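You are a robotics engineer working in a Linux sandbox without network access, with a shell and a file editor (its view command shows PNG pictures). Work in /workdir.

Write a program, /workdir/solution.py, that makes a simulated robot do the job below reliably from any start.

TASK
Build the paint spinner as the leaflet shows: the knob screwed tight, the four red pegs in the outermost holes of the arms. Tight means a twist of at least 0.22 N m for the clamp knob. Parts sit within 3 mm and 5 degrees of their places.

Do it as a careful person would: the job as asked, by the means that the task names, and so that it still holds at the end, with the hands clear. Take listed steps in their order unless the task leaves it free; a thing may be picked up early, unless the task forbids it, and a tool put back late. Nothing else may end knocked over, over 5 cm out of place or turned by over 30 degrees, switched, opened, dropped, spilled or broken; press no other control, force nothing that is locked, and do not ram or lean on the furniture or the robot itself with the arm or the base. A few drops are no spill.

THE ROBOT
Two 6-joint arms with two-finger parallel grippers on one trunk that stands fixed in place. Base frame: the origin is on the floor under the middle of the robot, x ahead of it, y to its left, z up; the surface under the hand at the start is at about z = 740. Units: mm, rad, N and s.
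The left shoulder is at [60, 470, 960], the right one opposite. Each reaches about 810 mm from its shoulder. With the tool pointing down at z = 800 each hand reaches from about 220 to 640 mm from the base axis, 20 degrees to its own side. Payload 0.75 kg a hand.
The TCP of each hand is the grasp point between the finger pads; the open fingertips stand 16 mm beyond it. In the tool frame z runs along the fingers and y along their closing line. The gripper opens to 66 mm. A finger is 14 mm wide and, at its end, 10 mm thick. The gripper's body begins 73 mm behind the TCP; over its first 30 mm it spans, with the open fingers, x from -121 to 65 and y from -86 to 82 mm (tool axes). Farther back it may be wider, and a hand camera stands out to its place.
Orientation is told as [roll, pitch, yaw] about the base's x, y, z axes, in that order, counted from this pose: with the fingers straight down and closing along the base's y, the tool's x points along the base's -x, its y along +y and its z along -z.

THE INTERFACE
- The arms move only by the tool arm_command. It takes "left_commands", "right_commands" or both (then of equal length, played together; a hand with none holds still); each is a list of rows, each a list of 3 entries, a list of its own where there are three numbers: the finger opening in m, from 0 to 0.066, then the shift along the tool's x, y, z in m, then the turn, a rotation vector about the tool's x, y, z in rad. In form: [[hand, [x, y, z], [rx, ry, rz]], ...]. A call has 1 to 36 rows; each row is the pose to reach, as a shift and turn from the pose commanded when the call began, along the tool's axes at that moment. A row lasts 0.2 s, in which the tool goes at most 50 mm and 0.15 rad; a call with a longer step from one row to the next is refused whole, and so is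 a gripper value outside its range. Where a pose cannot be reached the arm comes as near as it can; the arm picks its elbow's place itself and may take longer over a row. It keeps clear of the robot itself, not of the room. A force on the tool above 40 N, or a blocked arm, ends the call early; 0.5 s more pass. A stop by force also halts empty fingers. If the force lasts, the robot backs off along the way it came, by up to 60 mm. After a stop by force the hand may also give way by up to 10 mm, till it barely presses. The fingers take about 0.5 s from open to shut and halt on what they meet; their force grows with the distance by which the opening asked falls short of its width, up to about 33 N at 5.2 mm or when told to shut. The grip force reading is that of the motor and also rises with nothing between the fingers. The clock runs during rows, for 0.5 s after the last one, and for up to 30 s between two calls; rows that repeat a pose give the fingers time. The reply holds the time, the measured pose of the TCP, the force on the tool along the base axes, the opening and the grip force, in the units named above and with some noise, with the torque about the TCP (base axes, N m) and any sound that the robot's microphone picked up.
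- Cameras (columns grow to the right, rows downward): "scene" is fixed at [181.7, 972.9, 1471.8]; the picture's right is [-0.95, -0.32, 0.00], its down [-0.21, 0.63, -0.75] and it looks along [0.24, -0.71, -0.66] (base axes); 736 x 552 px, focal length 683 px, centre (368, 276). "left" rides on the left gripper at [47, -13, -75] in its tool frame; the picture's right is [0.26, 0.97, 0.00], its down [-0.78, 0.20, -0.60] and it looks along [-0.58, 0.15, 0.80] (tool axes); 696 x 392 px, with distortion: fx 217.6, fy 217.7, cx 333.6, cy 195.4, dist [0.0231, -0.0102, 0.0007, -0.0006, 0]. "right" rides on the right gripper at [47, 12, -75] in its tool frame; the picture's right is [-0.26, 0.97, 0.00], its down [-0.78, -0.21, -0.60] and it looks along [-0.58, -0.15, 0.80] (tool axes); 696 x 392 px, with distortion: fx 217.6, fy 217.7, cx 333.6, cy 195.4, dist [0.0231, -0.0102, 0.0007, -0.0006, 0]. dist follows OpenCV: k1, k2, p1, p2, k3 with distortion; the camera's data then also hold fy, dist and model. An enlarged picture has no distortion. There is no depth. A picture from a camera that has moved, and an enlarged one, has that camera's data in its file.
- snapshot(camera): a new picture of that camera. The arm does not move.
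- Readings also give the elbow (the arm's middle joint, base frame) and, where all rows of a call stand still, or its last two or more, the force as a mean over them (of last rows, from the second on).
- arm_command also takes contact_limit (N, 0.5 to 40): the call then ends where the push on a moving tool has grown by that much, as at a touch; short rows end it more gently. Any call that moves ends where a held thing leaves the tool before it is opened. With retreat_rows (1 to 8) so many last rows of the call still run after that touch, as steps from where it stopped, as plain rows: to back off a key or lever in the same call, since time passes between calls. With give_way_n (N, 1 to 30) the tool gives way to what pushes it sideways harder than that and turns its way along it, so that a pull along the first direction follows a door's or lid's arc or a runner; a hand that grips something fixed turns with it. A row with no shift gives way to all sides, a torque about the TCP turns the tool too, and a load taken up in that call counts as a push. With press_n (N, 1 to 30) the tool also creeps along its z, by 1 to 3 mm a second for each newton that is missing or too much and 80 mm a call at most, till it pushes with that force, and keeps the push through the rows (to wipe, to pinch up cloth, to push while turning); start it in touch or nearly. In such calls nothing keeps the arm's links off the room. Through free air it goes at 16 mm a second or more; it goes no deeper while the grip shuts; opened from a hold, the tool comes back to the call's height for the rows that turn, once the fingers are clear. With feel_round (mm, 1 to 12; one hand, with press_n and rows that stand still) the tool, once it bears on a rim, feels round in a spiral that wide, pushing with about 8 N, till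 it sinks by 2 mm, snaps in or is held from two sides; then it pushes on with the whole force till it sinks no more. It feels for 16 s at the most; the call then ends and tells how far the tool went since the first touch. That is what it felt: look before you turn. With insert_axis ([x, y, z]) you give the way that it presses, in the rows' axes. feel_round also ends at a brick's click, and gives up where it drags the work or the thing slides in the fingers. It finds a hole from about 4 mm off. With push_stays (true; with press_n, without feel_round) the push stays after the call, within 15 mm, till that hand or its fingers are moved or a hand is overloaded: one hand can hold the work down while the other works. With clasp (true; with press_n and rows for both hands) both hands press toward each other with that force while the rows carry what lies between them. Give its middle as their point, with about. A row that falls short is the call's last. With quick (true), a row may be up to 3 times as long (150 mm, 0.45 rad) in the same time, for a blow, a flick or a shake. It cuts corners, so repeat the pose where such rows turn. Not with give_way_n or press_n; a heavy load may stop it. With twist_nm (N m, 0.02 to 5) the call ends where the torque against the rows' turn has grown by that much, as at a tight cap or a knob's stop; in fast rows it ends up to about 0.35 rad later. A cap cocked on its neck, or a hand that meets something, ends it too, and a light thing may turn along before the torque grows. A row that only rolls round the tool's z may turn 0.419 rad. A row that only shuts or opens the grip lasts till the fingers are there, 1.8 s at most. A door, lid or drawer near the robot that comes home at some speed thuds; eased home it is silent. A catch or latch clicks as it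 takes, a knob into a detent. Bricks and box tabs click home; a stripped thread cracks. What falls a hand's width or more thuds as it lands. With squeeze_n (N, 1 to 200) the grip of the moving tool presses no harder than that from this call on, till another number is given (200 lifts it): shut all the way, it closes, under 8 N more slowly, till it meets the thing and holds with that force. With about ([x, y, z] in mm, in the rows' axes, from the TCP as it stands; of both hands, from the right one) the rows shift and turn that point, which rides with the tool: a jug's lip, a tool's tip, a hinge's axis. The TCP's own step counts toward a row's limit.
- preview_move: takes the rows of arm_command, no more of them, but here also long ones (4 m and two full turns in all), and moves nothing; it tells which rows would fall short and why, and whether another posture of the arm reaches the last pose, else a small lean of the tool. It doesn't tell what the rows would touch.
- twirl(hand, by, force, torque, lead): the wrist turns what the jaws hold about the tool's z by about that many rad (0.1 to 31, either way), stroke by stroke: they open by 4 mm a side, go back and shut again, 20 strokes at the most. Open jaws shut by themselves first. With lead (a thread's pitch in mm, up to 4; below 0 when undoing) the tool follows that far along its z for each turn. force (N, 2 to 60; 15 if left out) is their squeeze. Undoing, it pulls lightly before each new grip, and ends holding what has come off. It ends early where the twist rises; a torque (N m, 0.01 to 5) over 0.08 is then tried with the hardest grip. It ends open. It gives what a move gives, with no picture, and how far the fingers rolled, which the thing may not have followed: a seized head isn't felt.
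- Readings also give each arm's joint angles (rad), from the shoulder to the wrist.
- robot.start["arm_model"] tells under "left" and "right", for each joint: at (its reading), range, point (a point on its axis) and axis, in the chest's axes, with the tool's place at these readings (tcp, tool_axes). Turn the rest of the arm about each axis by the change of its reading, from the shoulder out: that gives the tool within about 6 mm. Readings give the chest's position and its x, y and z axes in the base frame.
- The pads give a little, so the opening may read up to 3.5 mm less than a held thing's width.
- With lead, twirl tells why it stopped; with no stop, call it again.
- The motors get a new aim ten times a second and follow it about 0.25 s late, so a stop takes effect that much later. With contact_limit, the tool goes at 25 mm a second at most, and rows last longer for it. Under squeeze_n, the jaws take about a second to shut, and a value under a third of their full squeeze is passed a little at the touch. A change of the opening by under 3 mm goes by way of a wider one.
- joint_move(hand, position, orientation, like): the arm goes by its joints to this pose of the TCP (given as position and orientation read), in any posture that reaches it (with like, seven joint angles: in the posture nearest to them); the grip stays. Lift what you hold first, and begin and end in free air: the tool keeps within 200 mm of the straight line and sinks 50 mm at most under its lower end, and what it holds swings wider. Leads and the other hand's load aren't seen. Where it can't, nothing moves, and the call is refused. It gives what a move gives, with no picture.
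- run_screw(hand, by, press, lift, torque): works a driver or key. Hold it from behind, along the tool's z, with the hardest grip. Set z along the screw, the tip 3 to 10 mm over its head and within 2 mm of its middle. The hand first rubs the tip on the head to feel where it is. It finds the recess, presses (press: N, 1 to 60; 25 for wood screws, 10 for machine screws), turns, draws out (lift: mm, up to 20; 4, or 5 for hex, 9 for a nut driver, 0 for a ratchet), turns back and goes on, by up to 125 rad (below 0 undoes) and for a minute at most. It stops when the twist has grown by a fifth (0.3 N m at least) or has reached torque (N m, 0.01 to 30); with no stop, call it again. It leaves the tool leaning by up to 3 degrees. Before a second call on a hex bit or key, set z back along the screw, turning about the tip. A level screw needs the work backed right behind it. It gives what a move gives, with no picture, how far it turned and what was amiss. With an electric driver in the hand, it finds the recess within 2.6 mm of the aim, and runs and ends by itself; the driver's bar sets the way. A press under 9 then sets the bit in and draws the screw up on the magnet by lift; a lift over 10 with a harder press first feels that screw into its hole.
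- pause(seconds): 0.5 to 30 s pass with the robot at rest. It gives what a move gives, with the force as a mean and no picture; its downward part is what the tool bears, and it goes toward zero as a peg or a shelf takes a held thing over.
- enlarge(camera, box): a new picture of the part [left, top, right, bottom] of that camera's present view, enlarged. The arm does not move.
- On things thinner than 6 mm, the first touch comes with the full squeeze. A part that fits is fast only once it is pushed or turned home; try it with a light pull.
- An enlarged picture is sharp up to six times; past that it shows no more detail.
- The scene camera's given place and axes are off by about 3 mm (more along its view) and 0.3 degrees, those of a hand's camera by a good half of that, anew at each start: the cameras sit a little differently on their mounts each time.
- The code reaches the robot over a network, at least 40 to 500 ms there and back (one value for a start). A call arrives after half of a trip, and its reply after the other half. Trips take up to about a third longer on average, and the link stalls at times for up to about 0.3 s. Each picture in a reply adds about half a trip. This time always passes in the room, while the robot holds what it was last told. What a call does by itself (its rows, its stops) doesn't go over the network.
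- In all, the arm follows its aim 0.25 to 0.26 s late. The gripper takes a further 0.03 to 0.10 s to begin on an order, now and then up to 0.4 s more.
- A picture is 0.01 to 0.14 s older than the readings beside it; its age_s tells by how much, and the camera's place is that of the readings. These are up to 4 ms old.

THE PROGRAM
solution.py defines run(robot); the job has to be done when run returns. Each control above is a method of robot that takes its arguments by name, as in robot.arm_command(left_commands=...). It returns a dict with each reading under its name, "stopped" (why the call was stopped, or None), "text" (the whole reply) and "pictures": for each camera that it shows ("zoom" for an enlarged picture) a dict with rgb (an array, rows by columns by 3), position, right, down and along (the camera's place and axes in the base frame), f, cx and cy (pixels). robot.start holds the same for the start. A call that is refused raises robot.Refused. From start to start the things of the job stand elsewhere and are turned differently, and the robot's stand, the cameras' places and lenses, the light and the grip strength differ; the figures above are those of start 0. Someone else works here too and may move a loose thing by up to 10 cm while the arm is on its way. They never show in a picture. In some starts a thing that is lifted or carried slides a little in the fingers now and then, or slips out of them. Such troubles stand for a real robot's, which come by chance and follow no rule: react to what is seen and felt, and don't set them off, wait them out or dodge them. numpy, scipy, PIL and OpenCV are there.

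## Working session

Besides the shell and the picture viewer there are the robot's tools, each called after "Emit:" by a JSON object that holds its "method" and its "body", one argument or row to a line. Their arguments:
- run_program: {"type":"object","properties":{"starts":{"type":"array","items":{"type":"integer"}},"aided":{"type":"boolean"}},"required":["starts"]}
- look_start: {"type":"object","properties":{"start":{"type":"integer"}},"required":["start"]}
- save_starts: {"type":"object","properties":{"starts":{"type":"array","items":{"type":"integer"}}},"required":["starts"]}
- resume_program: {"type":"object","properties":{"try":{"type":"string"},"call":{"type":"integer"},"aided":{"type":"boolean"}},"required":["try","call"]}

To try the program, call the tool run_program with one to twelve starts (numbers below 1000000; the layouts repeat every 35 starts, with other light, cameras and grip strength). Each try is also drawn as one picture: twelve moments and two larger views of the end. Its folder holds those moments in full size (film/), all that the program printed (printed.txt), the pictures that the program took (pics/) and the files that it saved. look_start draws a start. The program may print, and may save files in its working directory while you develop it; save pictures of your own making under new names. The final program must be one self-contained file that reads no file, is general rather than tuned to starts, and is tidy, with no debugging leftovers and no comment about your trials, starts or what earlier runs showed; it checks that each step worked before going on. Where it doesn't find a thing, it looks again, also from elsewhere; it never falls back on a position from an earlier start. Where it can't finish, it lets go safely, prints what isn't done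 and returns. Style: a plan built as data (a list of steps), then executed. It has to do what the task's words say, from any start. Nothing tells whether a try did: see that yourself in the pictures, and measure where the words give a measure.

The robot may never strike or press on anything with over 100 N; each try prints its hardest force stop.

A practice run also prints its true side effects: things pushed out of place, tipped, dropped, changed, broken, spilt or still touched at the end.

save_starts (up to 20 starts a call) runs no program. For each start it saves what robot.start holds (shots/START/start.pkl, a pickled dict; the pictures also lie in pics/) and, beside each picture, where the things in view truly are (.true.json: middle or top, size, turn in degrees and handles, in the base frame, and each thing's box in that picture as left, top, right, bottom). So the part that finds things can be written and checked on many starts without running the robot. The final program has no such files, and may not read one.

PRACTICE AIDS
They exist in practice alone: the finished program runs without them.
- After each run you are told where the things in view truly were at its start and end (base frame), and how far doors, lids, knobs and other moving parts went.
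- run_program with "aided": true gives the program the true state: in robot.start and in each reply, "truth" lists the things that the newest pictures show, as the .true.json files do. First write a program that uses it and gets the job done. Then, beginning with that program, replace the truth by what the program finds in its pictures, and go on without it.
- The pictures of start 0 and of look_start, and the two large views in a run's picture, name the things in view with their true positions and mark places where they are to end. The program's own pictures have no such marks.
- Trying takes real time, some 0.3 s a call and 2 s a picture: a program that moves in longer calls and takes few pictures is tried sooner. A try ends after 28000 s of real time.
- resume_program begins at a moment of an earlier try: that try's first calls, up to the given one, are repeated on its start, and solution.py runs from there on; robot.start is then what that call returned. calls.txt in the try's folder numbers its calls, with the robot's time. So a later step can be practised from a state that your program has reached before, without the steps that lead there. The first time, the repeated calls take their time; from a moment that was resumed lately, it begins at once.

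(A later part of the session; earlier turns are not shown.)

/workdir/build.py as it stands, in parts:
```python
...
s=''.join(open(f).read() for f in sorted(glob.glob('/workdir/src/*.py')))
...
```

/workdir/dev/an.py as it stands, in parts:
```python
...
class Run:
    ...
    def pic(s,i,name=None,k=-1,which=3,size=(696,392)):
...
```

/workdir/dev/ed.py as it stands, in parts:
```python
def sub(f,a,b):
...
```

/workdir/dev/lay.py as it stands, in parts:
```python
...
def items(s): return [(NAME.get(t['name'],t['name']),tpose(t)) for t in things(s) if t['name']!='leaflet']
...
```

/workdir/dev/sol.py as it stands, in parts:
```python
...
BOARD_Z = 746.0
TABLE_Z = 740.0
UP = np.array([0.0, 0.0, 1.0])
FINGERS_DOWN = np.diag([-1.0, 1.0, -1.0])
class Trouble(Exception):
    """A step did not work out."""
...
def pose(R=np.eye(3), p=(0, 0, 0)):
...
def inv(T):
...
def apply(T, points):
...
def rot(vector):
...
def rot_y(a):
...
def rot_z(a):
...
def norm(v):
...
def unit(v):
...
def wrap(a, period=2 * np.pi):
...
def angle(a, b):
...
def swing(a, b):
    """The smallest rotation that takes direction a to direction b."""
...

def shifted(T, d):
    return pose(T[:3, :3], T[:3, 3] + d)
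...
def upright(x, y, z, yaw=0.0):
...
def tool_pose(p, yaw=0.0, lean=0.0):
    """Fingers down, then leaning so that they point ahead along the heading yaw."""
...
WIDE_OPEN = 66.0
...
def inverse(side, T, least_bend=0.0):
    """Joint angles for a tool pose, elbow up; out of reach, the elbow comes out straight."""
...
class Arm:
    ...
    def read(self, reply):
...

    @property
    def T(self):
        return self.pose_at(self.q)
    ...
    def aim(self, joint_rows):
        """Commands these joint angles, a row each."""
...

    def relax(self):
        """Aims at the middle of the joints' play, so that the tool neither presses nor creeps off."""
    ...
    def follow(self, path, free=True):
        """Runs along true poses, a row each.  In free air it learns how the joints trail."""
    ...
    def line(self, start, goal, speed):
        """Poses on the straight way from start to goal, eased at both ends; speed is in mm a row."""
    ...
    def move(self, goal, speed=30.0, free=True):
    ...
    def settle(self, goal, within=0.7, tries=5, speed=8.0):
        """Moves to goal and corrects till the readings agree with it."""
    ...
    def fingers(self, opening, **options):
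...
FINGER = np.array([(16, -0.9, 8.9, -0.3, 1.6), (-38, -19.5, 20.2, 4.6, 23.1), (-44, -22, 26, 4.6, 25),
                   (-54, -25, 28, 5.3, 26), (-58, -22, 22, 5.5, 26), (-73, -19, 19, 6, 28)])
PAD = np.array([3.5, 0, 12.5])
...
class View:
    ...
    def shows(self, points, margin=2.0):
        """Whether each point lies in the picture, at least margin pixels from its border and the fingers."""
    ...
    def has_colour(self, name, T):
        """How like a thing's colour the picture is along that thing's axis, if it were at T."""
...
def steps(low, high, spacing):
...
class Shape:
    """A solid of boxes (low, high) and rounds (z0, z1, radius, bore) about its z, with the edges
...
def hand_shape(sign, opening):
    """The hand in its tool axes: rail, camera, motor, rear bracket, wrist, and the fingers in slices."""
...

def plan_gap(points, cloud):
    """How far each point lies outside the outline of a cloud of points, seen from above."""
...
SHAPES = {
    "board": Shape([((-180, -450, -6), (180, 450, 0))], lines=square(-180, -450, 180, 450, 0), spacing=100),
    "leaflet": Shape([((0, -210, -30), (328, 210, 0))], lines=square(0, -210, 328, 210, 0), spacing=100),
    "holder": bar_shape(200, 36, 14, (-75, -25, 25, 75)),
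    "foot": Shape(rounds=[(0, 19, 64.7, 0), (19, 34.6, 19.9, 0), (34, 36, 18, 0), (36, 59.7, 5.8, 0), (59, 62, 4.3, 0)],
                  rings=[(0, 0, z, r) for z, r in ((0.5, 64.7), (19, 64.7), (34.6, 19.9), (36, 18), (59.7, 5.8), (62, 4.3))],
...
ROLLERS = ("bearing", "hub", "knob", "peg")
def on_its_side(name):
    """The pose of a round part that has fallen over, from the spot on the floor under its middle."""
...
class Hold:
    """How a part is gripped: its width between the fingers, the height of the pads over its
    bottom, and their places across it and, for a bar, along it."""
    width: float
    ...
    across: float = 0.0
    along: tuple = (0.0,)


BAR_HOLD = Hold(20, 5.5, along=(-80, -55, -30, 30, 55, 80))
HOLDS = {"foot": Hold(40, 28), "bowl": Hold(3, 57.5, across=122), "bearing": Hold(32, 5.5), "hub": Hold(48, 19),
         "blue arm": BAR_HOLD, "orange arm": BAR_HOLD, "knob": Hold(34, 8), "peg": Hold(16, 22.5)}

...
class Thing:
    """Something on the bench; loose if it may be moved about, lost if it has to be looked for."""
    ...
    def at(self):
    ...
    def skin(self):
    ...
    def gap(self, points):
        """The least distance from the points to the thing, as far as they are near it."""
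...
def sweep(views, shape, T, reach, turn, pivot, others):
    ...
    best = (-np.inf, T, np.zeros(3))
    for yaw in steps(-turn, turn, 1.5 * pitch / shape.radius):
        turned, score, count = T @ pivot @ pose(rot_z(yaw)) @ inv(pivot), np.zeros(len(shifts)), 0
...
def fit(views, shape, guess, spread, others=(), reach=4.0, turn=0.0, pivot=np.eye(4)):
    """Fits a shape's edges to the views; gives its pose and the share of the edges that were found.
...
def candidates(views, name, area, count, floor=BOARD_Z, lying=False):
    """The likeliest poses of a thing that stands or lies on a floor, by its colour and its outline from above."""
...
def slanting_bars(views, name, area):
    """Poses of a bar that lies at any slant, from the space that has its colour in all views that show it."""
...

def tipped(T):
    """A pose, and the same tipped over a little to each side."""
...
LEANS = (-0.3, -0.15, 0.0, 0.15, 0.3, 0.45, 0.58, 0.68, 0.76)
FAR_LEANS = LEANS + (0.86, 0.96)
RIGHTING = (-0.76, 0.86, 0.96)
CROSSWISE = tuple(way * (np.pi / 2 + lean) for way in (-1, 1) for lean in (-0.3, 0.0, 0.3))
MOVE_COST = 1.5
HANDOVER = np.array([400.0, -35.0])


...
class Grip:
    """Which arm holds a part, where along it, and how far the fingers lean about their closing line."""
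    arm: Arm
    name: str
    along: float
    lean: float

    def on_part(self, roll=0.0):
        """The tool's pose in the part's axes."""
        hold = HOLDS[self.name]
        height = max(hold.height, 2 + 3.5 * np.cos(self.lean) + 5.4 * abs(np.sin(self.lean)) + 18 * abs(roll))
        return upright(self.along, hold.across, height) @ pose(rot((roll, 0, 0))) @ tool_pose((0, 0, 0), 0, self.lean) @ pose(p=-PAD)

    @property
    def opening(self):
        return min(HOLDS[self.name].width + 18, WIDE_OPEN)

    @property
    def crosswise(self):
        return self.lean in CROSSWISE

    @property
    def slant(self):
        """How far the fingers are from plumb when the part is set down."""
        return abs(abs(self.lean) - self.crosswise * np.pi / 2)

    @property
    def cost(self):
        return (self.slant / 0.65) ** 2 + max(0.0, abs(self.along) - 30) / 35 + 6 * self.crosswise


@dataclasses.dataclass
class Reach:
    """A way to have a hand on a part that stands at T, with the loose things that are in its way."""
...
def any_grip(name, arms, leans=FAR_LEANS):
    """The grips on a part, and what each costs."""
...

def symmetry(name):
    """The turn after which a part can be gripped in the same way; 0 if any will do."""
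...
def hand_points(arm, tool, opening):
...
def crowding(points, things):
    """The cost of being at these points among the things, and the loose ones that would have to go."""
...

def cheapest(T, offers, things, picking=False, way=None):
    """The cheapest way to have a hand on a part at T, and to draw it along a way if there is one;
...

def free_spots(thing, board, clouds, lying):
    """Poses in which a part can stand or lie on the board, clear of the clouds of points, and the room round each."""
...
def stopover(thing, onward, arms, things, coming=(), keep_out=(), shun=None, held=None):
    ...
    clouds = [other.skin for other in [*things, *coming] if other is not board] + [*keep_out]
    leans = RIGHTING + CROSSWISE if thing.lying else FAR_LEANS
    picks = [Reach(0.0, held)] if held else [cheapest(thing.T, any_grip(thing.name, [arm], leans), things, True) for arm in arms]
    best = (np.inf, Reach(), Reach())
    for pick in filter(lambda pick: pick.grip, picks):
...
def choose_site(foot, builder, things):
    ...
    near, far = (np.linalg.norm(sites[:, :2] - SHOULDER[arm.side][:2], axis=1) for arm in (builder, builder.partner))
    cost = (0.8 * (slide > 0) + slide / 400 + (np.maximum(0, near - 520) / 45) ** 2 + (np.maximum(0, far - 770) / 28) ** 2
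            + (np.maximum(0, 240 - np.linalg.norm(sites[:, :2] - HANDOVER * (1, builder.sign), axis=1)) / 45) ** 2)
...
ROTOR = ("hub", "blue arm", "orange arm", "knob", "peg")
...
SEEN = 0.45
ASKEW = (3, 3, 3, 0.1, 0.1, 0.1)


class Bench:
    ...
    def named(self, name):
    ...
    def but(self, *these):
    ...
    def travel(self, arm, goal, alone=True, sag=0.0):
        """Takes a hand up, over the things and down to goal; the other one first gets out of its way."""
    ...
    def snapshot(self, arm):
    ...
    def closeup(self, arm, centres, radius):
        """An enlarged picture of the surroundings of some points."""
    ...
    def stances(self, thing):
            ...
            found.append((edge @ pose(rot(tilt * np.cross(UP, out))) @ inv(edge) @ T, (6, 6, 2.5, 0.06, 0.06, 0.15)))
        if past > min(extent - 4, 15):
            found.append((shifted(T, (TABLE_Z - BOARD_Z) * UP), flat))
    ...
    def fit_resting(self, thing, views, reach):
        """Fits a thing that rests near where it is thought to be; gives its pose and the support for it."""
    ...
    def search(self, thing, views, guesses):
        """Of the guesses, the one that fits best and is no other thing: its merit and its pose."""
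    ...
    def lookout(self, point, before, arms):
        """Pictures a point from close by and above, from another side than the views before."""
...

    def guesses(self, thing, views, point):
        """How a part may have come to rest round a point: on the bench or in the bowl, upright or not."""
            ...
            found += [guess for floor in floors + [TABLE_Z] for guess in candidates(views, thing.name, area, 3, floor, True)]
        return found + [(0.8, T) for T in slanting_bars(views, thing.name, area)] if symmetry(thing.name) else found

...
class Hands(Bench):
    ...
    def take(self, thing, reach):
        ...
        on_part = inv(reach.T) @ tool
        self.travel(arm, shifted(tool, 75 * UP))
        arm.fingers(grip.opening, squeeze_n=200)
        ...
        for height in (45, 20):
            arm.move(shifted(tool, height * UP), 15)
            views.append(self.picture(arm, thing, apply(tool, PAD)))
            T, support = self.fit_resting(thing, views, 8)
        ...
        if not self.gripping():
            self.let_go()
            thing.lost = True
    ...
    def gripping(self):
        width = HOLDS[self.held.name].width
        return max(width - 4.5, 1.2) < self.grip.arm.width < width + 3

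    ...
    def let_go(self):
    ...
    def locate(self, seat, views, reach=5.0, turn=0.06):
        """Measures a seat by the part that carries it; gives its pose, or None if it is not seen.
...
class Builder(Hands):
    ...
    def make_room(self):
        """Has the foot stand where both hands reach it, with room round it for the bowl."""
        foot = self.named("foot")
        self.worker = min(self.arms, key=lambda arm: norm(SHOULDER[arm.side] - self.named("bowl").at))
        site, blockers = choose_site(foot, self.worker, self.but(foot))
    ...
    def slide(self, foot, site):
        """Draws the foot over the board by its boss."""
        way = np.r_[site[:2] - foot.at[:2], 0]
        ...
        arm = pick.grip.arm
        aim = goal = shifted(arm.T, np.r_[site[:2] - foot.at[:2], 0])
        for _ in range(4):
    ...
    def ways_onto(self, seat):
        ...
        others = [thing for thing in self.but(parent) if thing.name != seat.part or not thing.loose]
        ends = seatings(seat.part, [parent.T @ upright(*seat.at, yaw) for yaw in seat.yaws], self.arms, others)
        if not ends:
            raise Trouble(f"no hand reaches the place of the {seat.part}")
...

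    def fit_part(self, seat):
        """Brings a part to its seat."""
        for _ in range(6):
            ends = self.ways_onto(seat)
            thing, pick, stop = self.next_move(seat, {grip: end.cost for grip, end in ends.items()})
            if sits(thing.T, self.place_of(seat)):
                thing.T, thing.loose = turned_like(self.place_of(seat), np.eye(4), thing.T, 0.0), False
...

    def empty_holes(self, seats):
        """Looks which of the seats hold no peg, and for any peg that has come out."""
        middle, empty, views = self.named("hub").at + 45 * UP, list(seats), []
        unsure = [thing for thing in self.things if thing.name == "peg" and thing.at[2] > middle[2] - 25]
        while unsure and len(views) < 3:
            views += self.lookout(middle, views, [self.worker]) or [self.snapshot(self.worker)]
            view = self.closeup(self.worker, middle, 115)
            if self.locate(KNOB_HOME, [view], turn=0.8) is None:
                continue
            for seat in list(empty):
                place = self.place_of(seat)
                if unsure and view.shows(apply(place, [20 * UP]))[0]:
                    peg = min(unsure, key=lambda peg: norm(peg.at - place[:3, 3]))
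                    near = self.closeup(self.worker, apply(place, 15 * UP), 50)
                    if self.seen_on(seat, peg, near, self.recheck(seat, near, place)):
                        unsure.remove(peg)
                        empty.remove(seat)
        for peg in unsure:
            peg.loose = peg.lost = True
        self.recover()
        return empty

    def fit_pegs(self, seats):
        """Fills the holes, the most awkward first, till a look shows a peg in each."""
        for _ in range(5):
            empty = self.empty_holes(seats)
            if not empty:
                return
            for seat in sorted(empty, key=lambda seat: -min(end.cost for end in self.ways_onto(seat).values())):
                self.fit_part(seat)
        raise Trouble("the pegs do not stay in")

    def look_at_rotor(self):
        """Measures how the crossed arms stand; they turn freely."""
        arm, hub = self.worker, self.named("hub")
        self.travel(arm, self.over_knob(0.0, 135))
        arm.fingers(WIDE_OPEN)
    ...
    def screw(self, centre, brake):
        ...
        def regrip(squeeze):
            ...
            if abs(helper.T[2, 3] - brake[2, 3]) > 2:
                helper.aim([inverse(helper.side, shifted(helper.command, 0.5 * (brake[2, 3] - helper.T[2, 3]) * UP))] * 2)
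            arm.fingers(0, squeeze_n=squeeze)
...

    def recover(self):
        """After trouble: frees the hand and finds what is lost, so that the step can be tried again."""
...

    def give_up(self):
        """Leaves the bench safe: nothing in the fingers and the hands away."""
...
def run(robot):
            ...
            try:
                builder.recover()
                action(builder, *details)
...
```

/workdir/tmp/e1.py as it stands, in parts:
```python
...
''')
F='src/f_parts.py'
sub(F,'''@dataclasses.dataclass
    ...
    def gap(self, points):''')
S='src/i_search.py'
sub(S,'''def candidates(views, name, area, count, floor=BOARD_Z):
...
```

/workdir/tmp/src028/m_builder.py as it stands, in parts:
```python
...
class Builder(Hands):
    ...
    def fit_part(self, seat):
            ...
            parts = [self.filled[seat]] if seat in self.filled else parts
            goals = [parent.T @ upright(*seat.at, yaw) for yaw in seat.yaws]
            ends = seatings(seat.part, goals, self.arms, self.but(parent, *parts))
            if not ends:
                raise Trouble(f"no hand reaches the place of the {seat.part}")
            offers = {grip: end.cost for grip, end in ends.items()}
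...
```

```bash
cd /workdir/dev && cat > tb2.py <<'E'
from sol import *
import sys
def hand(sign,opening):
    boxes=[((-35,-86,-103),(33,86,-73)),((22,-28*sign,-97),(66,4*sign,-71)),((-121,-32,-140),(-40,32,-96))]
    P=[Shape(boxes,spacing=6).skin]
    for z in np.r_[steps(16,0,-4) if 0 else np.arange(16,-74,-4.)]:
        x0,x1,i,o=(np.interp(-z,-FINGER[:,0],FINGER[:,k]) for k in (1,2,3,4))
        for w in(-1,1):
            P.append(np.array([(x,w*(opening/2+y),z) for x in steps(x0,x1,6) for y in (i,o)]+[(x,w*(opening/2+y),z) for x in (x0,x1) for y in steps(i,o,6)]))
    P=np.vstack(P);return P[P[:,2]>-104]
H={o:hand(1,o) for o in(24,48)}
bowl=Thing('bowl',upright(0,0,768));hub=Thing('hub',upright(0,0,786));knob=Thing('knob',upright(0,0,828))
arms=[Thing('blue arm',upright(0,0,816)),Thing('orange arm',upright(0,0,816,np.pi/2))]
pegs=[Thing('peg',upright(*(92*rot_z(k*np.pi/2)[:2,0]),817)) for k in range(4)]
rng=np.random.default_rng(0);M=float(sys.argv[1]) if len(sys.argv)>1 else 2.5
def tools(c,yaw,kind,twists=(0,)):
    for tw in twists:
      for flip in(0,np.pi):
        for lean in(0,-.12,.12,-.24,.24,-.36,.36):
            for roll in (0,-.12,.12,-.24,.24) if kind=='cross' else (0,-.1,.1):
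                for d in((0,-5,5) if kind=='cross' else (0,)):
                    p=np.r_[c+(d+(2 if kind=='cross' else 0))*rot_z(yaw)[:2,0],779.5]
                    T=pose(rot_z(yaw+tw+flip+(np.pi/2 if kind=='end' else 0))@rot((roll,0,0))@rot_y(-lean)@FINGERS_DOWN,p)@pose(p=-PAD)
                    yield T
def ok(P,things): return all(t.gap(P)>M for t in things)
res=[]
for n in range(120):
    while 1:
        r=rng.uniform(33,114);yaw=rng.uniform(0,2*np.pi);c=np.array([r,0]);sk=apply(upright(*c,771,yaw)@on_its_side('peg'),SHAPES['peg'].skin);rr=np.hypot(*sk[:,:2].T)
        if rr.max()<122 and rr.min()>24.3: break
    out={}
    for kind,o in(('cross',24),('end',48)):
        a=b=cc=0;ys=set()
        for T in tools(c,yaw,kind):
            P=apply(T,H[o]);P=P[P[:,2]<875]
            if P[:,2].min()<772: continue
            Q=np.vstack([P[P[:,2]>776],P[::2]+(0,0,15),P[::2]+(0,0,30),P[::2]+(0,0,45)]);Q=Q[Q[:,2]<870]
            if not ok(Q,[bowl,hub,knob]): continue
            a=1
            for y in np.arange(0,90,10):
                R=Q@rot_z(np.radians(y))
                if ok(R,arms):
                    b=1
                    if ok(R,pegs): cc=1;ys.add(y)
            if len(ys)>=3: break
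        out[kind]=(a,b,cc)
    res.append((r,abs(np.degrees(wrap(yaw,np.pi))),*out['cross'],*out['end']))
res=np.array(res)
for lo,hi in((33,50),(50,65),(65,80),(80,95),(95,105),(105,115)):
    m=(res[:,0]>=lo)&(res[:,0]<hi);x=res[m]
    print(lo,hi,m.sum(),'cross noarms/arms/pegs',x[:,2:5].mean(0).round(2),'end',x[:,5:].mean(0).round(2),'either',np.maximum(x[:,2:5],x[:,5:]).mean(0).round(2))
E
time python tb2.py 2.0
```

```text
33 50 19 cross noarms/arms/pegs [0.26 0.   0.  ] end [0.74 0.68 0.58] either [1.   0.68 0.58]
50 65 21 cross noarms/arms/pegs [1.   0.81 0.81] end [0.52 0.33 0.33] either [1.  0.9 0.9]
65 80 31 cross noarms/arms/pegs [1. 1. 1.] end [0.39 0.39 0.39] either [1. 1. 1.]
80 95 25 cross noarms/arms/pegs [0.8  0.8  0.76] end [0.24 0.2  0.2 ] either [0.84 0.84 0.8 ]
95 105 21 cross noarms/arms/pegs [0.48 0.48 0.14] end [0.19 0.19 0.19] either [0.67 0.67 0.33]
105 115 3 cross noarms/arms/pegs [0. 0. 0.] end [0. 0. 0.] either [0. 0. 0.]
real	1m43.231s
user	1m41.917s
sys	0m0.075s
```

```bash
cd /workdir/dev && cat > tb2.py <<'E'
from sol import *
import sys
def hand(sign,opening):
    boxes=[((-35,-86,-103),(33,86,-73)),((22,-28*sign,-97),(66,4*sign,-71)),((-121,-32,-140),(-40,32,-96))]
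    P=[Shape(boxes,spacing=6).skin]
    for z in np.arange(16,-74,-4.):
        x0,x1,i,o=(np.interp(-z,-FINGER[:,0],FINGER[:,k]) for k in (1,2,3,4))
        for w in(-1,1):
            P.append(np.array([(x,w*(opening/2+y),z) for x in steps(x0,x1,6) for y in (i,o)]+[(x,w*(opening/2+y),z) for x in (x0,x1) for y in steps(i,o,6)]))
    P=np.vstack(P);return P[P[:,2]>-104]
H={o:hand(1,o) for o in(18,24,28,48)}
rng=np.random.default_rng(0);M=float(sys.argv[1]);AX=int(sys.argv[2])
def rect(r,z,r0,r1,z0,z1): return np.hypot(np.maximum(np.maximum(r0-r,r-r1),0),np.maximum(np.maximum(z0-z,z-z1),0))
def tools(c,yaw,kind):
    for tw in (0,-.35,.35) if kind=='twist' else (0,):
      for flip in(0,np.pi):
        for lean in(0,-.12,.12,-.24,.24,-.36,.36,-.48,.48):
            for roll in (0,-.12,.12,-.24,.24) if kind!='end' else (0,-.1,.1):
                for d in{'cross':(2,-4,8),'twist':(2,-4,8),'stem':(-15,),'end':(0,)}[kind]:
                    p=np.r_[c+d*rot_z(yaw)[:2,0],780]
                    yield pose(rot_z(yaw+tw+flip+(np.pi/2 if kind=='end' else 0))@rot((roll,0,0))@rot_y(-lean)@FINGERS_DOWN,p)@pose(p=-PAD)
res=[];Y=np.radians(np.arange(0,90,7.5))
for n in range(260):
    while 1:
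        r=rng.uniform(33,114) if n<160 else rng.uniform(95,114);yaw=rng.uniform(0,2*np.pi);c=np.array([r,0]);sk=apply(upright(*c,771,yaw)@on_its_side('peg'),SHAPES['peg'].skin);rr=np.hypot(*sk[:,:2].T)
        if rr.max()<122 and rr.min()>24.3: break
    out=[]
    for kind,o in(('cross',24),('twist',28),('stem',18),('end',48)):
        a=b=cc=0
        for T in tools(c,yaw,kind):
            P=apply(T,H[o]);P=P[P[:,2]<875]
            if P[:,2].min()<772: continue
            up=-T[:3,2] if AX else UP
            Q=np.vstack([P]+[P[::2]+h*up for h in(15,30,45,60)]);Q=Q[Q[:,2]<870];R=np.hypot(Q[:,0],Q[:,1]);Z=Q[:,2]
            if min(rect(R,Z,122,125,768,852).min(),rect(R,Z,0,24,768,816).min(),rect(R,Z,0,17,816,846).min())<M: continue
            a=1;Q=Q[(Z>816-M)&(Z<857+M)];Z=Q[:,2]
            for y in Y:
                U=np.sort(abs(Q[:,:2]@rot_z(y)[:2,:2]),1)
                if ((U[:,0]<10+M)&(U[:,1]<105+M)&(Z<828+M)).any(): continue
                b=1
                if not (np.hypot(U[:,0],U[:,1]-92)<np.interp(Z-M,[849.7,857],[8,3.5])+M).any(): cc=1;break
            if cc: break
        out+=[(a,b,cc)]
    res.append((r,abs(np.degrees(wrap(yaw,np.pi))),*np.ravel(out)))
res=np.array(res)
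for lo,hi in((33,42),(42,50),(50,65),(65,80),(80,95),(95,102),(102,108),(108,115)):
    m=(res[:,0]>=lo)&(res[:,0]<hi);x=res[m][:,2:].reshape(-1,4,3)
    print(lo,hi,m.sum(),*['%s %s'%(k,x[:,j].max(1).mean(0)[1:].round(2)*100) for k,j in(('cross',[0]),('+end',[0,3]),('+stem',[0,2,3]),('twist+end',[1,0,3]),('all',[0,1,2,3]))])
E
(python tb2.py 2.0 0 > /tmp/a0 &  python tb2.py 2.0 1 > /tmp/a1; wait); cat /tmp/a0; echo; cat /tmp/a1
```

```text
33 42 12 cross [0. 0.] +end [75. 67.] +stem [75. 67.] twist+end [75. 67.] all [75. 67.]
42 50 15 cross [7. 7.] +end [60. 60.] +stem [80. 80.] twist+end [80. 80.] all [93. 93.]
50 65 28 cross [79. 79.] +end [86. 86.] +stem [96. 96.] twist+end [100. 100.] all [100. 100.]
65 80 39 cross [100. 100.] +end [100. 100.] +stem [100. 100.] twist+end [100. 100.] all [100. 100.]
80 95 35 cross [80. 74.] +end [86. 80.] +stem [97. 94.] twist+end [97. 94.] all [100. 100.]
95 102 81 cross [42. 22.] +end [69. 49.] +stem [73. 65.] twist+end [81. 68.] all [83. 77.]
102 108 38 cross [8. 3.] +end [21. 16.] +stem [21. 21.] twist+end [24. 21.] all [24. 21.]
108 115 12 cross [0. 0.] +end [0. 0.] +stem [0. 0.] twist+end [0. 0.] all [0. 0.]

33 42 12 cross [0. 0.] +end [83. 75.] +stem [83. 75.] twist+end [92. 83.] all [92. 83.]
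42 50 15 cross [13. 13.] +end [67. 67.] +stem [80. 80.] twist+end [93. 87.] all [93. 93.]
50 65 28 cross [79. 79.] +end [86. 86.] +stem [96. 96.] twist+end [100. 100.] all [100. 100.]
65 80 39 cross [100. 100.] +end [100. 100.] +stem [100. 100.] twist+end [100. 100.] all [100. 100.]
80 95 35 cross [80. 74.] +end [86. 80.] +stem [97. 94.] twist+end [97. 94.] all [100. 100.]
95 102 81 cross [42. 22.] +end [69. 49.] +stem [73. 65.] twist+end [81. 72.] all [83. 77.]
102 108 38 cross [8. 3.] +end [21. 16.] +stem [21. 21.] twist+end [24. 21.] all [24. 21.]
108 115 12 cross [0. 0.] +end [0. 0.] +stem [0. 0.] twist+end [0. 0.] all [0. 0.]
```

```bash
cd /workdir && cp -r src tmp/src_030 && grep -n "hand_shape\|swing\|\.opening\b" src/*.py | cut -c1-170; cat dev/tplan.py; cat dev/inject.py dev/mkinject.py
```

```text
src/a_geometry.py:82:def swing(a, b):
src/b_arm.py:67:        self.opening = WIDE_OPEN
src/b_arm.py:97:            points = apply(forward(self.side, q), hand_shape(self.sign, WIDE_OPEN).skin[::5])
src/b_arm.py:132:            self.send([[self.opening / 1000, list(D[:3, 3] / 1000), list(rotvec(D))] for D in moves])
src/b_arm.py:186:        self.opening = float(np.clip(opening, 0, WIDE_OPEN))
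src/b_arm.py:187:        self.send([[self.opening / 1000, [0, 0, 0], [0, 0, 0]]] * 2, **options)
src/e_shapes.py:89:def hand_shape(sign, opening):
src/j_planner.py:70:    return apply(tool, hand_shape(arm.sign, round(opening)).skin)
src/j_planner.py:105:        points = hand_points(reach.grip.arm, reach.tool, reach.grip.opening)
src/k_bench.py:40:        load, speed = hand_shape(arm.sign, round(arm.width)).skin[::3], 35.0
src/l_hands.py:65:        arm.fingers(grip.opening, squeeze_n=200)
src/l_hands.py:154:        arm.fingers(self.grip.opening)
src/m_builder.py:48:            self.put_aside(thing, [*keep_out, hand_points(pick.grip.arm, pick.tool, pick.grip.opening)], depth)
src/m_builder.py:222:        arm.send([[arm.opening / 1000, [0, 0, sink * s / 1000], [0, 0, by * s]] for s in np.arange(1, count + 1) / count], **options)
import sys;sys.path.insert(0,'dev')
from lay import *
import sol,pickle,time,re
np.set_printoptions(precision=0,suppress=True,linewidth=200)
class R:pass
def fmt(r): return '%s%d/%.2f(%.1f)'%(r.grip.arm.side[0],r.grip.along,r.grip.lean,r.cost) if r.grip else 'NONE'
class Sim(Builder):
    def __init__(s,k):
        r=R();r.start=pickle.load(open(f'shots/{k}/start.pkl','rb'));super().__init__(r);s.k=k;s.log=[];s.arrows=[]
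    def survey(s):
        W=[Thing(n,T,n in HOLDS) for n,T in items(s.k)]
        if not any(t.name=='board' for t in W): W.append(Thing('board',upright(*([t for t in W if t.name=='holder'][0].at[:2]-(105,-290)),746)))
        s.things=W;s.first=[(t.name,t.T.copy()) for t in W];W.append(Thing('leaflet',s.named('board').T@LEAFLET_ON_BOARD))
        for t in W:
            if t.loose: t.T=s.stances(t)[0][0]
    def take(s,t,r): s.held,s.grip,s.pick=t,r.grip,r
    def lift(s,*a):pass
    def find(s,t):pass
    def tighten(s):
        f=s.brake_pose();s.log.append('brake (%.1f)'%(s.worker.partner.strain(f[0]) if f else 99))
    def withdraw(s):pass
    def empty_holes(s,seats): return seats if any(t.loose for t in s.things if t.name=='peg') else []
    def stand(s,r):
        t=s.held;s.log.append('%s %s %s>%s'%('aside' if s.coming else 'stage',t.name.split()[0],fmt(s.pick),fmt(r)));s.arrows.append((t.at.copy(),r.T[:3,3],(0,0,255) if s.coming else (0,255,255)));t.T=r.T;s.held=None
    def seat(s,seat,r):
        t=s.held;s.log.append('%s %s>%s'%(t.name.split()[0],fmt(s.pick),fmt(r)));t.T=r.T@pose(rot_z(s.k*.4*(t.name=='hub')));t.loose=False;s.held=None
    def slide(s,foot,site):
        p=cheapest(foot.T,any_grip('foot',s.arms),s.but(foot),way=site-foot.at);s.log.append('slide %d %s'%(norm(site-foot.at),fmt(p)));s.arrows.append((foot.at.copy(),site,(255,0,0)));foot.T=pose(p=site)
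if __name__=='__main__':
    ims=[]
    for k in map(int,sys.argv[1:]):
        t=time.time();s=Sim(k)
        for title,f,*a in PLAN:
            try: getattr(s,f.__name__)(*a)
            except Trouble as e: s.log.append('FAIL %s'%e);break
        ims.append(drawlay(s.first,str(k),s.arrows));print(k,len(s.log),'%.0fs'%(time.time()-t),'; '.join(l for l in s.log if l.startswith(('FAIL','aside','slide')) or max(map(float,re.findall(r'\(([0-9.]+)\)',l)))>1.9),flush=True)
    sheet(ims)


# ---- dev: own drops, to practise recovery
import sys as _sys
_DROPS=__DROPS__
_bring=Builder.bring
def _bring2(self,goal):
    key=_DROPS.get(tuple(round(x) for x in self.robot.start['left_position'][:2]+self.robot.start['right_position'][:2]))
    if key and not getattr(self,'dropped',0) and self.held.name==key[0] and sum(t.name==key[0] and t.loose for t in self.things)==1:
        arm=self.grip.arm;over=norm(goal[:2,3]-self.named('foot').at[:2])<140
        if key[1]=='bowl' and over or key[1]=='board':
            self.dropped=1;_log('INJECT',*key)
            if key[1]=='bowl':
                c=self.named('hub').at;d=goal[:3,3]-c;a=heading(self.named('blue arm').T[:3,0])+np.pi/4;a=heading(d)+wrap(a-heading(d),np.pi/2)
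                self.travel(arm,pose(goal[:3,:3],c+85*rot_z(a)[:,0]+(0,0,100)))
            else: arm.move(shifted(arm.T,key[2]*UP),15);arm.move(shifted(arm.T,(-12,8,0))@pose(rot((0,.25,0))),15)
            arm.fingers(HOLDS[key[0]].width+12);self.robot.pause(seconds=1);arm.fingers(0);self.check_grip()
    _bring(self,goal)
Builder.bring=_bring2
import pickle,sys
D={}
for a in sys.argv[1:]:
    k,name,where,h=a.split(':');s=pickle.load(open(f'/workdir/shots/{k}/start.pkl','rb'))
    D[tuple(round(x) for x in list(s['left_position'][:2])+list(s['right_position'][:2]))]=(name,where,int(h))
open('/workdir/tmp/inject.py','w').write(open('/workdir/dev/inject.py').read().replace('__DROPS__',repr(D)));print(D)
```

```bash
cd /workdir/dev && cat > ../tmp/e3.py <<'E'
import sys,re;sys.path.insert(0,'/workdir/dev')
from ed import sub
def cut(f,a,b,new):
    f='/workdir/'+f;s=open(f).read();i=s.index(a);j=s.index(b,i) if b else len(s);open(f,'w').write(s[:i]+new+s[j:])
cut('src/a_geometry.py','def swing(a, b):','def shifted','')
# hand
cut('src/e_shapes.py','def hand_shape(sign, opening):','def plan_gap','''def hand_skin(sign, opening):
    """Points on the hand, in its tool axes: rail, camera, rear bracket, the fingers in slices, motor and wrist."""
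    boxes = [((-35, -86, -103), (33, 86, -73)), ((22, -28 * sign, -97), (66, 4 * sign, -71)), ((-121, -32, -140), (-40, 32, -96))]
    for way, z in itertools.product((-1, 1), steps(-73, 16, 5)):
        x0, x1, inner, outer = (np.interp(-z, -FINGER[:, 0], FINGER[:, k]) for k in (1, 2, 3, 4))
        boxes.append(((x0, way * (opening / 2 + inner), z), (x1, way * (opening / 2 + outer + 0.5), z)))
    farther = [((-42, -32, -140), (25, 32, -73)), ((-40, -40, -235), (40, 40, -140))]
    return np.vstack([Shape(boxes, spacing=10.0).skin, Shape(farther, spacing=16.0).skin])


''')
sub('src/b_arm.py','hand_shape(self.sign, WIDE_OPEN).skin[::5]','hand_skin(self.sign, WIDE_OPEN)[::5]')
sub('src/k_bench.py','hand_shape(arm.sign, round(arm.width)).skin[::3]','hand_skin(arm.sign, round(arm.width))[::3]')
sub('src/b_arm.py','''    def relax(self):''','''    def nudge(self, shift):
        """Shifts the command as it stands, and with it the push on whatever the hand holds."""
        self.aim([inverse(self.side, shifted(self.command, s * shift)) for s in (0.5, 1, 1)])

    def relax(self):''')
# fit
sub('src/g_fit.py','''    for yaw in steps(-turn, turn, 1.5 * pitch / shape.radius):''','''    lever = np.linalg.norm(apply(inv(pivot), shape.skin)[:, :2], axis=1).max()
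    for yaw in steps(-turn, turn, 1.5 * pitch / lever):''')
# parts
sub('src/f_parts.py','''    bottom, and their places across it and, for a bar, along it."""''','''    bottom, their places across it and, for a bar, along it, and how much wider the fingers open."""''')
sub('src/f_parts.py','''    along: tuple = (0.0,)
''','''    along: tuple = (0.0,)
    play: float = 18.0
''')
sub('src/f_parts.py','"peg": Hold(16, 22.5)}','"peg": Hold(16, 22.5, play=10)}')
cut('src/i_search.py','def tipped(T):',None,'''def tipped(T, by=0.42):
    """A pose, and the same tipped over a little to each side."""
    return [T] + [shifted(T, 10 * by * UP) @ pose(rot(by * rot_z(k * np.pi / 4)[:, 0])) for k in range(8)]
''')
# planner
cut('src/j_planner.py','    """Which arm holds a part','    @property\n    def crosswise','''    """Which arm holds a part, where along it, and how far the fingers lean about their closing line.
    A fallen peg may also be held higher or lower than usual, or by its two ends."""
    arm: Arm
    name: str
    along: float
    lean: float
    rise: float = 0.0
    endwise: bool = False

    def on_part(self, roll=0.0):
        """The tool's pose in the part's axes."""
        hold = HOLDS[self.name]
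        height = max(hold.height, 2 + 3.5 * np.cos(self.lean) + 5.4 * abs(np.sin(self.lean)) + 18 * abs(roll)) + self.rise
        turn = pose(rot((roll + self.endwise * np.pi / 2, 0, 0)))
        return upright(self.along, hold.across, height) @ turn @ tool_pose((0, 0, 0), 0, self.lean) @ pose(p=-PAD)

    @property
    def rolls(self):
        """How far askew the fingers may come at the part; it turns to fit as they shut."""
        if symmetry(self.name):
            return 0.0, -0.12, 0.12, -0.24, 0.24
        return (0.0, -0.35, 0.35) if self.name == "peg" and self.crosswise and not self.endwise else (0.0,)

    @property
    def width(self):
        return SHAPES[self.name].skin[:, 2].max() if self.endwise else HOLDS[self.name].width

    @property
    def opening(self):
        return min(self.width + HOLDS[self.name].play, WIDE_OPEN)

''')
sub('src/j_planner.py','''        return (self.slant / 0.65) ** 2 + max(0.0, abs(self.along) - 30) / 35 + 6 * self.crosswise''','''        awkward = 6 * self.crosswise + self.endwise + abs(self.rise) / 10
        return (self.slant / 0.65) ** 2 + max(0.0, abs(self.along) - 30) / 35 + awkward''')
sub('src/j_planner.py','(-0.3, 0.0, 0.3))','(-0.26, -0.13, 0.0, 0.13, 0.26))')
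sub('src/j_planner.py','''def symmetry(name):''','''def first_grips(thing, arms):
    """The grips with which a thing can be picked up as it stands or lies, and what each costs."""
    if not thing.lying:
        return any_grip(thing.name, arms)
    grips = list(any_grip(thing.name, arms, RIGHTING + CROSSWISE))
    if thing.name == "peg":
        grips += [dataclasses.replace(grip, rise=rise) for grip in grips if grip.crosswise for rise in (-6, 5)]
        grips += [Grip(arm, "peg", 0.0, way * np.pi / 2, -2.5, True) for arm in arms for way in (-1, 1)]
    return {grip: grip.cost for grip in grips}


def symmetry(name):''')
sub('src/j_planner.py','hand_shape(arm.sign, round(opening)).skin','hand_skin(arm.sign, round(opening))')
cut('src/j_planner.py','def cheapest(','def free_spots','''def ways(T, offers, picking=False, shifts=(0,), taste=None):
    """The ways to have a hand on a part at T, and at T so shifted, with nothing else about; the cheapest first.
    offers gives the grips and what each costs otherwise, taste what a grip costs in a pose of the tool."""
    found = []
    for grip, cost in offers.items():
        yaws = np.arange(0, 2 * np.pi - 0.01, symmetry(grip.name) or np.pi / (24 if grip.crosswise else 12))
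        for roll in grip.rolls if picking else (0.0,):
            on_part = grip.on_part(roll)
            for tool in (T @ pose(rot_z(yaw)) @ on_part for yaw in yaws):
                if tool[2, 2] < (-0.85 if grip.crosswise else -0.3):
                    extra = taste(grip, tool) if taste else grip.crosswise * 5 * (1 + tool[2, 2])
                    strain = max(grip.arm.strain(shifted(tool, shift)) for shift in shifts)
                    found.append(Reach(cost + 10 * abs(roll) + extra + strain, grip, T, tool))
    return sorted((reach for reach in found if reach.cost < np.inf), key=lambda reach: reach.cost)


def swept(reach, shifts=(0,)):
    """Points that the hand passes through on its way to a part and back, and a small part with it."""
    points, shape = hand_points(reach.grip.arm, reach.tool, reach.grip.opening), SHAPES[reach.grip.name]
    lifted = np.vstack([points[::3], apply(reach.T, shape.skin)]) if shape.radius < 20 else points[::3]
    return np.vstack([points + shift for shift in shifts] + [lifted + height * UP for height in (25, 50)])


def cheapest(T, offers, things, picking=False, way=None, taste=None):
    """The cheapest way to have a hand on a part at T among the things, and to draw it along a way if there is one."""
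    best, shifts = Reach(), [0] if way is None else np.outer(steps(0, 1, 0.25), way)
    for reach in ways(T, offers, picking, shifts, taste):
        if reach.cost >= best.cost:
            break
        cost, reach.blockers = crowding(swept(reach, shifts), things)
        reach.cost += cost
        best = min(best, reach, key=lambda reach: reach.cost)
    return best


def best_turn(thing, arms, things, rotor):
    """By how much the rotor should be turned for a hand to get at a part that lies under it; None if no turn helps."""
    axis, best, tried = pose(p=rotor[0].at), (np.inf, None), 0
    for reach in ways(thing.T, first_grips(thing, arms), True):
        if reach.cost >= best[0] or tried > 40:
            break
        points = swept(reach)
        points = points[points[:, 2] < 890]
        cost = reach.cost + crowding(points, things)[0]
        if cost < best[0]:
            tried += 1
            for turn in steps(-np.pi, np.pi, np.pi / 24):
                there = apply(axis @ pose(rot_z(-turn)) @ inv(axis), points)
                total = cost + crowding(there, rotor)[0] + 0.4 * abs(turn) + 0.6 * (abs(turn) > 0.01)
                best = min(best, (total, turn), key=lambda option: option[0])
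    return best[1]


def peg_sight(hole, outward, grip, tool):
    """What it costs to set a peg with the camera where this pose has it.  The place of the hole is least sure along
    the line of sight; that should be nearly plumb, and run the way in which the rotor yields."""
    sight = hole - apply(tool, grip.arm.mount[:3, 3])
    return (max(0.0, abs(angle(sight, -UP) - 0.4) - 0.1) / 0.15) ** 2 + ACROSS * (unit(sight[:2]) @ outward[:2]) ** 2


def seatings(name, goals, arms, things, taste=None):
    """For each grip that can hold a part steadily at one of its goals, the best way to do so."""
    found = {}
    for grip in any_grip(name, arms, LEANS):
        best = min((cheapest(goal, {grip: 1.7 * grip.cost}, things, taste=taste) for goal in goals), key=lambda way: way.cost)
        if best.cost < np.inf:
            found[grip] = best
    limit = max(4, min([way.cost for way in found.values()], default=0) + 0.5)
    return {grip: way for grip, way in found.items() if way.cost < limit}


''')
sub('src/j_planner.py','MOVE_COST = 1.5\n','MOVE_COST = 1.5\nACROSS = 1.5\n')
sub('src/j_planner.py','''    leans = RIGHTING + CROSSWISE if thing.lying else FAR_LEANS
    picks = [Reach(0.0, held)] if held else [cheapest(thing.T, any_grip(thing.name, [arm], leans), things, True) for arm in arms]
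''','''    picks = [Reach(0.0, held)] if held else [cheapest(thing.T, first_grips(thing, [arm]), things, True) for arm in arms]
''')
sub('src/j_planner.py','(np.maximum(0, near - 520) / 45) ** 2','(np.maximum(0, near - 480) / 35) ** 2')
# bench
sub('src/k_bench.py','''        if past > min(extent - 4, 15):''','''        if -extent < past < 4 and 10 < extent < 30:
            found += [(corner, ASKEW) for corner in tipped(T, 0.22) if corner[:3, 2] @ out > 0.1]
        if past > min(extent - 4, 15):''')
cut('src/k_bench.py','    def guesses(self','    def survey','''    def in_bowl(self, point):
        """Whether a point lies over the floor of the bowl, once that is on the foot."""
        return any(bowl.name == "bowl" and not bowl.loose and norm(point[:2] - bowl.at[:2]) < 125 for bowl in self.things)

    def guesses(self, thing, views, point):
        """How a part may have come to rest round a point: on the bench or in the bowl, upright or not."""
        reach, found = 130 + thing.shape.radius, []
        area = (*(point[:2] - reach), *(point[:2] + reach))
        floors = [(BOARD_Z, False)] + [(BOARD_Z, True), (TABLE_Z, True)] * (thing.name in ROLLERS)
        if thing.name != "bowl" and self.in_bowl(self.named("foot").at if thing.name != "foot" else thing.at):
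            floors += [(self.named("bowl").at[2] + 3, lying) for lying in {False, thing.name in ROLLERS}]
        for floor, lying in floors:
            found += [(score, T) for score, T in candidates(views, thing.name, area, 5, floor, lying)
                      if self.in_bowl(T[:3, 3]) == (floor > BOARD_Z) or norm(T[:2, 3] - self.named("bowl").at[:2]) > 95 > floor - 655]
        return found + [(0.8, T) for T in slanting_bars(views, thing.name, area)] if symmetry(thing.name) else found

    def spot(self, thing, views, point):
        """The pose in which the views show a part, at its last place or round a point; None if they do not."""
        merit, T = 0.0, thing.T
        if not thing.on_bench and len(views) > 1 and norm(point[:2] - thing.at[:2]) < 30:
            T, merit = max((self.fit_resting(Thing(thing.name, T), views, 8) for T in tipped(thing.T)), key=lambda f: f[1])
        if merit < 0.6:
            merit, T = self.search(thing, views, self.guesses(thing, views, point))
        return T if merit > SEEN else None

    def find(self, thing):
        """Looks for a thing at its last place and round it, from several sides, and then all over the bench,
        till two pictures agree on where it is."""
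        grid = [np.array([x, y, BOARD_Z]) for x in (320, 470, 620) for y in steps(-400, 680, 180)]
        last, views = np.r_[thing.at[:2], min(thing.at[2], 830)], []
        thing.lost = True
        for point in 4 * [last] + sorted(grid, key=lambda point: norm(point - last)):
            for _ in range(3):
                views = views[-3:] + self.lookout(point, views, self.arms)
                T = self.spot(thing, views, point)
                if T is None:
                    break
                point, screens = T[:3, 3], self.screens(Thing(thing.name, T))
                if sum(fit([view], thing.shape, T, AT_A_GLANCE, screens, 3)[1] > SEEN for view in views) > 1:
                    thing.T, thing.lost = T, False
                    return
        raise Trouble(f"the {thing.name} is nowhere to be seen")

    def find_lost(self):
        for thing in self.things:
            if thing.lost:
                self.find(thing)

''')
cut('src/k_bench.py','        floors = [(BOARD_Z, False)]','        return found + [(0.8, T)','''        floors = [(BOARD_Z, False), (BOARD_Z, True), (TABLE_Z, True)]
        floors += [(bowl.at[2] + 3, lying) for bowl in self.but(thing) if bowl.name == "bowl" and not bowl.loose
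                   for lying in (False, True)]
        for floor, lying in floors:
            if not lying or thing.name in ROLLERS:
                found += [(score, T) for score, T in candidates(views, thing.name, area, 5, floor, lying)
                          if self.in_bowl(T[:3, 3]) == (floor > BOARD_Z)]
''')
sub('src/k_bench.py','ASKEW = (3, 3, 3, 0.1, 0.1, 0.1)\n','ASKEW = (3, 3, 3, 0.1, 0.1, 0.1)\nAT_A_GLANCE = (2, 2, 1, 0.02, 0.02, 0.02)\n')
# hands
sub('src/l_hands.py','''        self.travel(arm, shifted(tool, 75 * UP))''','''        self.travel(arm, shifted(tool, (120 if self.in_bowl(thing.at) else 75) * UP))''')
sub('src/l_hands.py','''            arm.move(shifted(tool, height * UP), 15)
            views.append''','''            arm.settle(shifted(tool, height * UP), 3.0, 2, 15)
            views.append''')
sub('src/l_hands.py','''        width = HOLDS[self.held.name].width
        return max(width - 4.5, 1.2) < self.grip.arm.width < width + 3''','''        return max(self.grip.width - 4.5, 1.2) < self.grip.arm.width < self.grip.width + 3''')
# builder
cut('src/m_builder.py','        aim = goal = shifted(arm.T, np.r_[site','        self.let_go()','''        goal = arm.T[:3, 3] + site - foot.at
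        for _ in range(int(norm(way) / 10) + 12):
            short = np.r_[goal[:2] - arm.T[:2, 3], 0]
            if norm(short) < 6:
                break
            ease = np.clip(0.25 * (arm.force[2] + 3), -2, 4) * (arm.T[2, 3] < goal[2] + 4)
            arm.nudge(min(norm(short), 10) * unit(short) + ease * UP)
''')
sub('src/m_builder.py','''        """Draws the foot over the board by its boss."""''','''        """Draws the foot over the board by its boss, without bearing down on it."""''')
sub('src/m_builder.py','''        goal = arm.T[:3, 3] + site - foot.at''','''        goal = arm.T[:3, 3] + np.r_[site[:2] - foot.at[:2], 0]''')
sub('src/m_builder.py','''                helper.aim([inverse(helper.side, shifted(helper.command, 0.5 * (brake[2, 3] - helper.T[2, 3]) * UP))] * 2)''','''                helper.nudge(0.5 * (brake[2, 3] - helper.T[2, 3]) * UP)''')
sub('src/m_builder.py','''        foot = self.named("foot")
        self.worker = min''','''        self.find_lost()
        foot = self.named("foot")
        self.worker = min''')
sub('src/m_builder.py','''        ends = seatings(seat.part, [parent.T @ upright(*seat.at, yaw) for yaw in seat.yaws], self.arms, others)
''','''        goals = [parent.T @ upright(*seat.at, yaw) for yaw in seat.yaws]
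        taste = functools.partial(peg_sight, goals[0][:3, 3], unit(goals[0][:3, 3] - parent.at)) if seat.part == "peg" else None
        ends = seatings(seat.part, goals, self.arms, others, taste)
''')
sub('src/m_builder.py','''        """Brings a part to its seat."""
        for _ in range(6):
            ends''','''        """Brings a part to its seat."""
        self.find_lost()
        for _ in range(8):
            self.uncover(seat.part)
            ends''')
sub('src/m_builder.py','''    def fit_part(self, seat):''','''    def uncover(self, name):
        """If such a part has fallen into the bowl, turns the crossed arms till a hand can get down to it."""
        under = [thing for thing in self.things if thing.name == name and self.in_bowl(thing.at) and thing.at[2] < BOARD_Z + 50]
        rotor = [thing for thing in self.things if thing.name in ROTOR and not thing.loose]
        for thing in under if self.named("orange arm") in rotor else ():
            for _ in range(6):
                turn = best_turn(thing, self.arms, self.but(thing, *rotor), rotor)
                if turn is None:
                    break
                if abs(turn) < 0.01:
                    return
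                self.push_rotor(np.clip(turn, -0.9, 0.9), rotor)

    def push_rotor(self, turn, rotor):
        """Turns the rotor by pushing on the side of an arm with the shut fingertips."""
        arm, axis, way = self.worker, self.named("blue arm").T, np.sign(turn)
        paths = [[axis @ pose(rot_z(k * np.pi / 2 + a)) @ tool_pose((58, -14.4 * way, 8.5), yaw) @ pose(p=-PAD)
                  for a in np.linspace(-0.17 * way, turn, int(abs(turn) / 0.035) + 6)] for k in range(4) for yaw in (0, np.pi)]
        path = min(paths, key=lambda path: max(arm.strain(T) for T in path[::3] + path[-1:]))
        self.travel(arm, shifted(path[0], 70 * UP))
        arm.fingers(0, squeeze_n=200)
        arm.settle(shifted(path[0], 14 * UP), 1.5, 3)
        arm.settle(path[0], 1.5, 3, 4)
        arm.follow(path)
        arm.move(shifted(path[-6], 0 * UP), 3)
        arm.move(shifted(arm.T, 60 * UP), 10)
        for thing in rotor:
            thing.T = axis @ pose(rot_z(turn)) @ inv(axis) @ thing.T
        self.look_at_rotor()

    def fit_part(self, seat):''')
sub('src/m_builder.py','arm.move(shifted(path[-6], 0 * UP), 3)','arm.move(path[-5], 3)')
cut('src/m_builder.py','    def empty_holes','    def look_at_rotor','''    def empty_holes(self, seats):
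        """Looks at each hole, from several sides if need be, and for any peg that has come out;
        gives the seats in which no peg is seen to sit."""
        middle, unseen, empty, views = self.named("hub").at + 45 * UP, list(seats), [], []
        unsure = [thing for thing in self.things if thing.name == "peg" and (thing.lost or thing.at[2] > middle[2] - 25)]
        while unseen and len(views) < 4:
            views += self.lookout(middle, views, [self.worker]) or [self.snapshot(self.worker)]
            view = self.closeup(self.worker, middle, 115)
            if self.locate(KNOB_HOME, [view], turn=0.8) is None:
                continue
            for seat in [seat for seat in unseen if view.shows(apply(self.place_of(seat), [20 * UP]))[0]]:
                place = self.place_of(seat)
                if view.has_colour("peg", place) < 0.08:
                    unseen.remove(seat)
                    empty.append(seat)
                elif unsure:
                    peg = min(unsure, key=lambda peg: norm(peg.at - place[:3, 3]))
                    near = self.closeup(self.worker, apply(place, 15 * UP), 50)
                    if self.seen_on(seat, peg, near, self.recheck(seat, near, place)):
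                        unseen.remove(seat)
                        unsure.remove(peg)
        for peg in unsure:
            peg.loose = peg.lost = True
        self.find_lost()
        return unseen or empty

    def fit_pegs(self, seats):
        """Fills the holes, the most awkward first, till a look shows a peg in each."""
        for _ in range(10):
            empty = self.empty_holes(seats)
            if not empty:
                return
            self.fit_part(max(empty, key=lambda seat: min(end.cost for end in self.ways_onto(seat).values())))
        raise Trouble("the pegs do not stay in")

''')
cut('src/m_builder.py','    def recover(self):','    def give_up','')
sub('src/m_builder.py','builder.recover()','builder.free_hand()')
sub('src/m_builder.py','''        for _ in range(6):
            try:''','''        for _ in range(8):
            try:''')
E
python ../tmp/e3.py && cd .. && ./build.py && cd dev && python -c "
from sol import *
print(len(hand_skin(1,26)))"
cat > q2.py <<'E'
from an import *
r=Run('030_start11');a=Run('030_start44')
sheet([r.pic(889,'orange arm',0),r.pic(861,'orange arm',0),a.pic(895,'blue arm',0) if any(x[0]==895 and x[1]=='blue arm' for x in a.F) else a.pic(895,'orange arm',0),a.pic(895,'peg',0)],2)
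E
python q2.py; ./tr.sh 030_start44 888 896; ./tr.sh 030_start0 718 724
```

```text
1678
888  step [0. 0. -2.8] went [0.1 0. -2.3] w 15.5
889  fit orange arm 1.00 d [0.4 -0.2 -0.1] tilt 1.0 err[4.4 0.7 -0.6] t0
890  step [0. 0. -2.8] went [0.1 0. -3. ] w 15.5
891  fit orange arm 1.00 d [0.3 -0.3 -0.1] tilt 1.1 err[4.4 0.6 -0.6] t0
894  check_seated peg[392. 321. 818.] peg(92, 0, 1)
895  fit orange arm 0.81 d [-1.7 7.3 -0.7] tilt 0.5 err[2.3 7.2 -0.7] t0
895  fit peg 0.28 d [-0.1 -2.7 1.5] tilt 2.1 err[4.6 5.4 0. ] t0
895  seen_on False colour 0.60
895  TROUBLE the peg is not in its place
895  free_hand
895  find peg[392. 321. 818.]
895  lookout
718  fit orange arm 0.99 d [-0.2 -0.2 0.9] tilt 3.5 err[1.5 1.1 4.3] t0
721  check_seated peg[296. 128. 818.] peg(-92, 0, 1)
722  fit orange arm 0.94 d [-0.2 -0.1 0.8] tilt 0.9 err[1.6 1.5 0.8] t0
722  fit peg 0.96 d [-0. 0.2 0.6] tilt 0.5 err[1.9 1.3 0.3] t0
722  sits True [0.2 0.1 0.6] tilt 0.3
722  seen_on False colour 0.21
722  TROUBLE the peg is not in its place
722  free_hand
722  find peg[296. 128. 818.]
722  lookout
```

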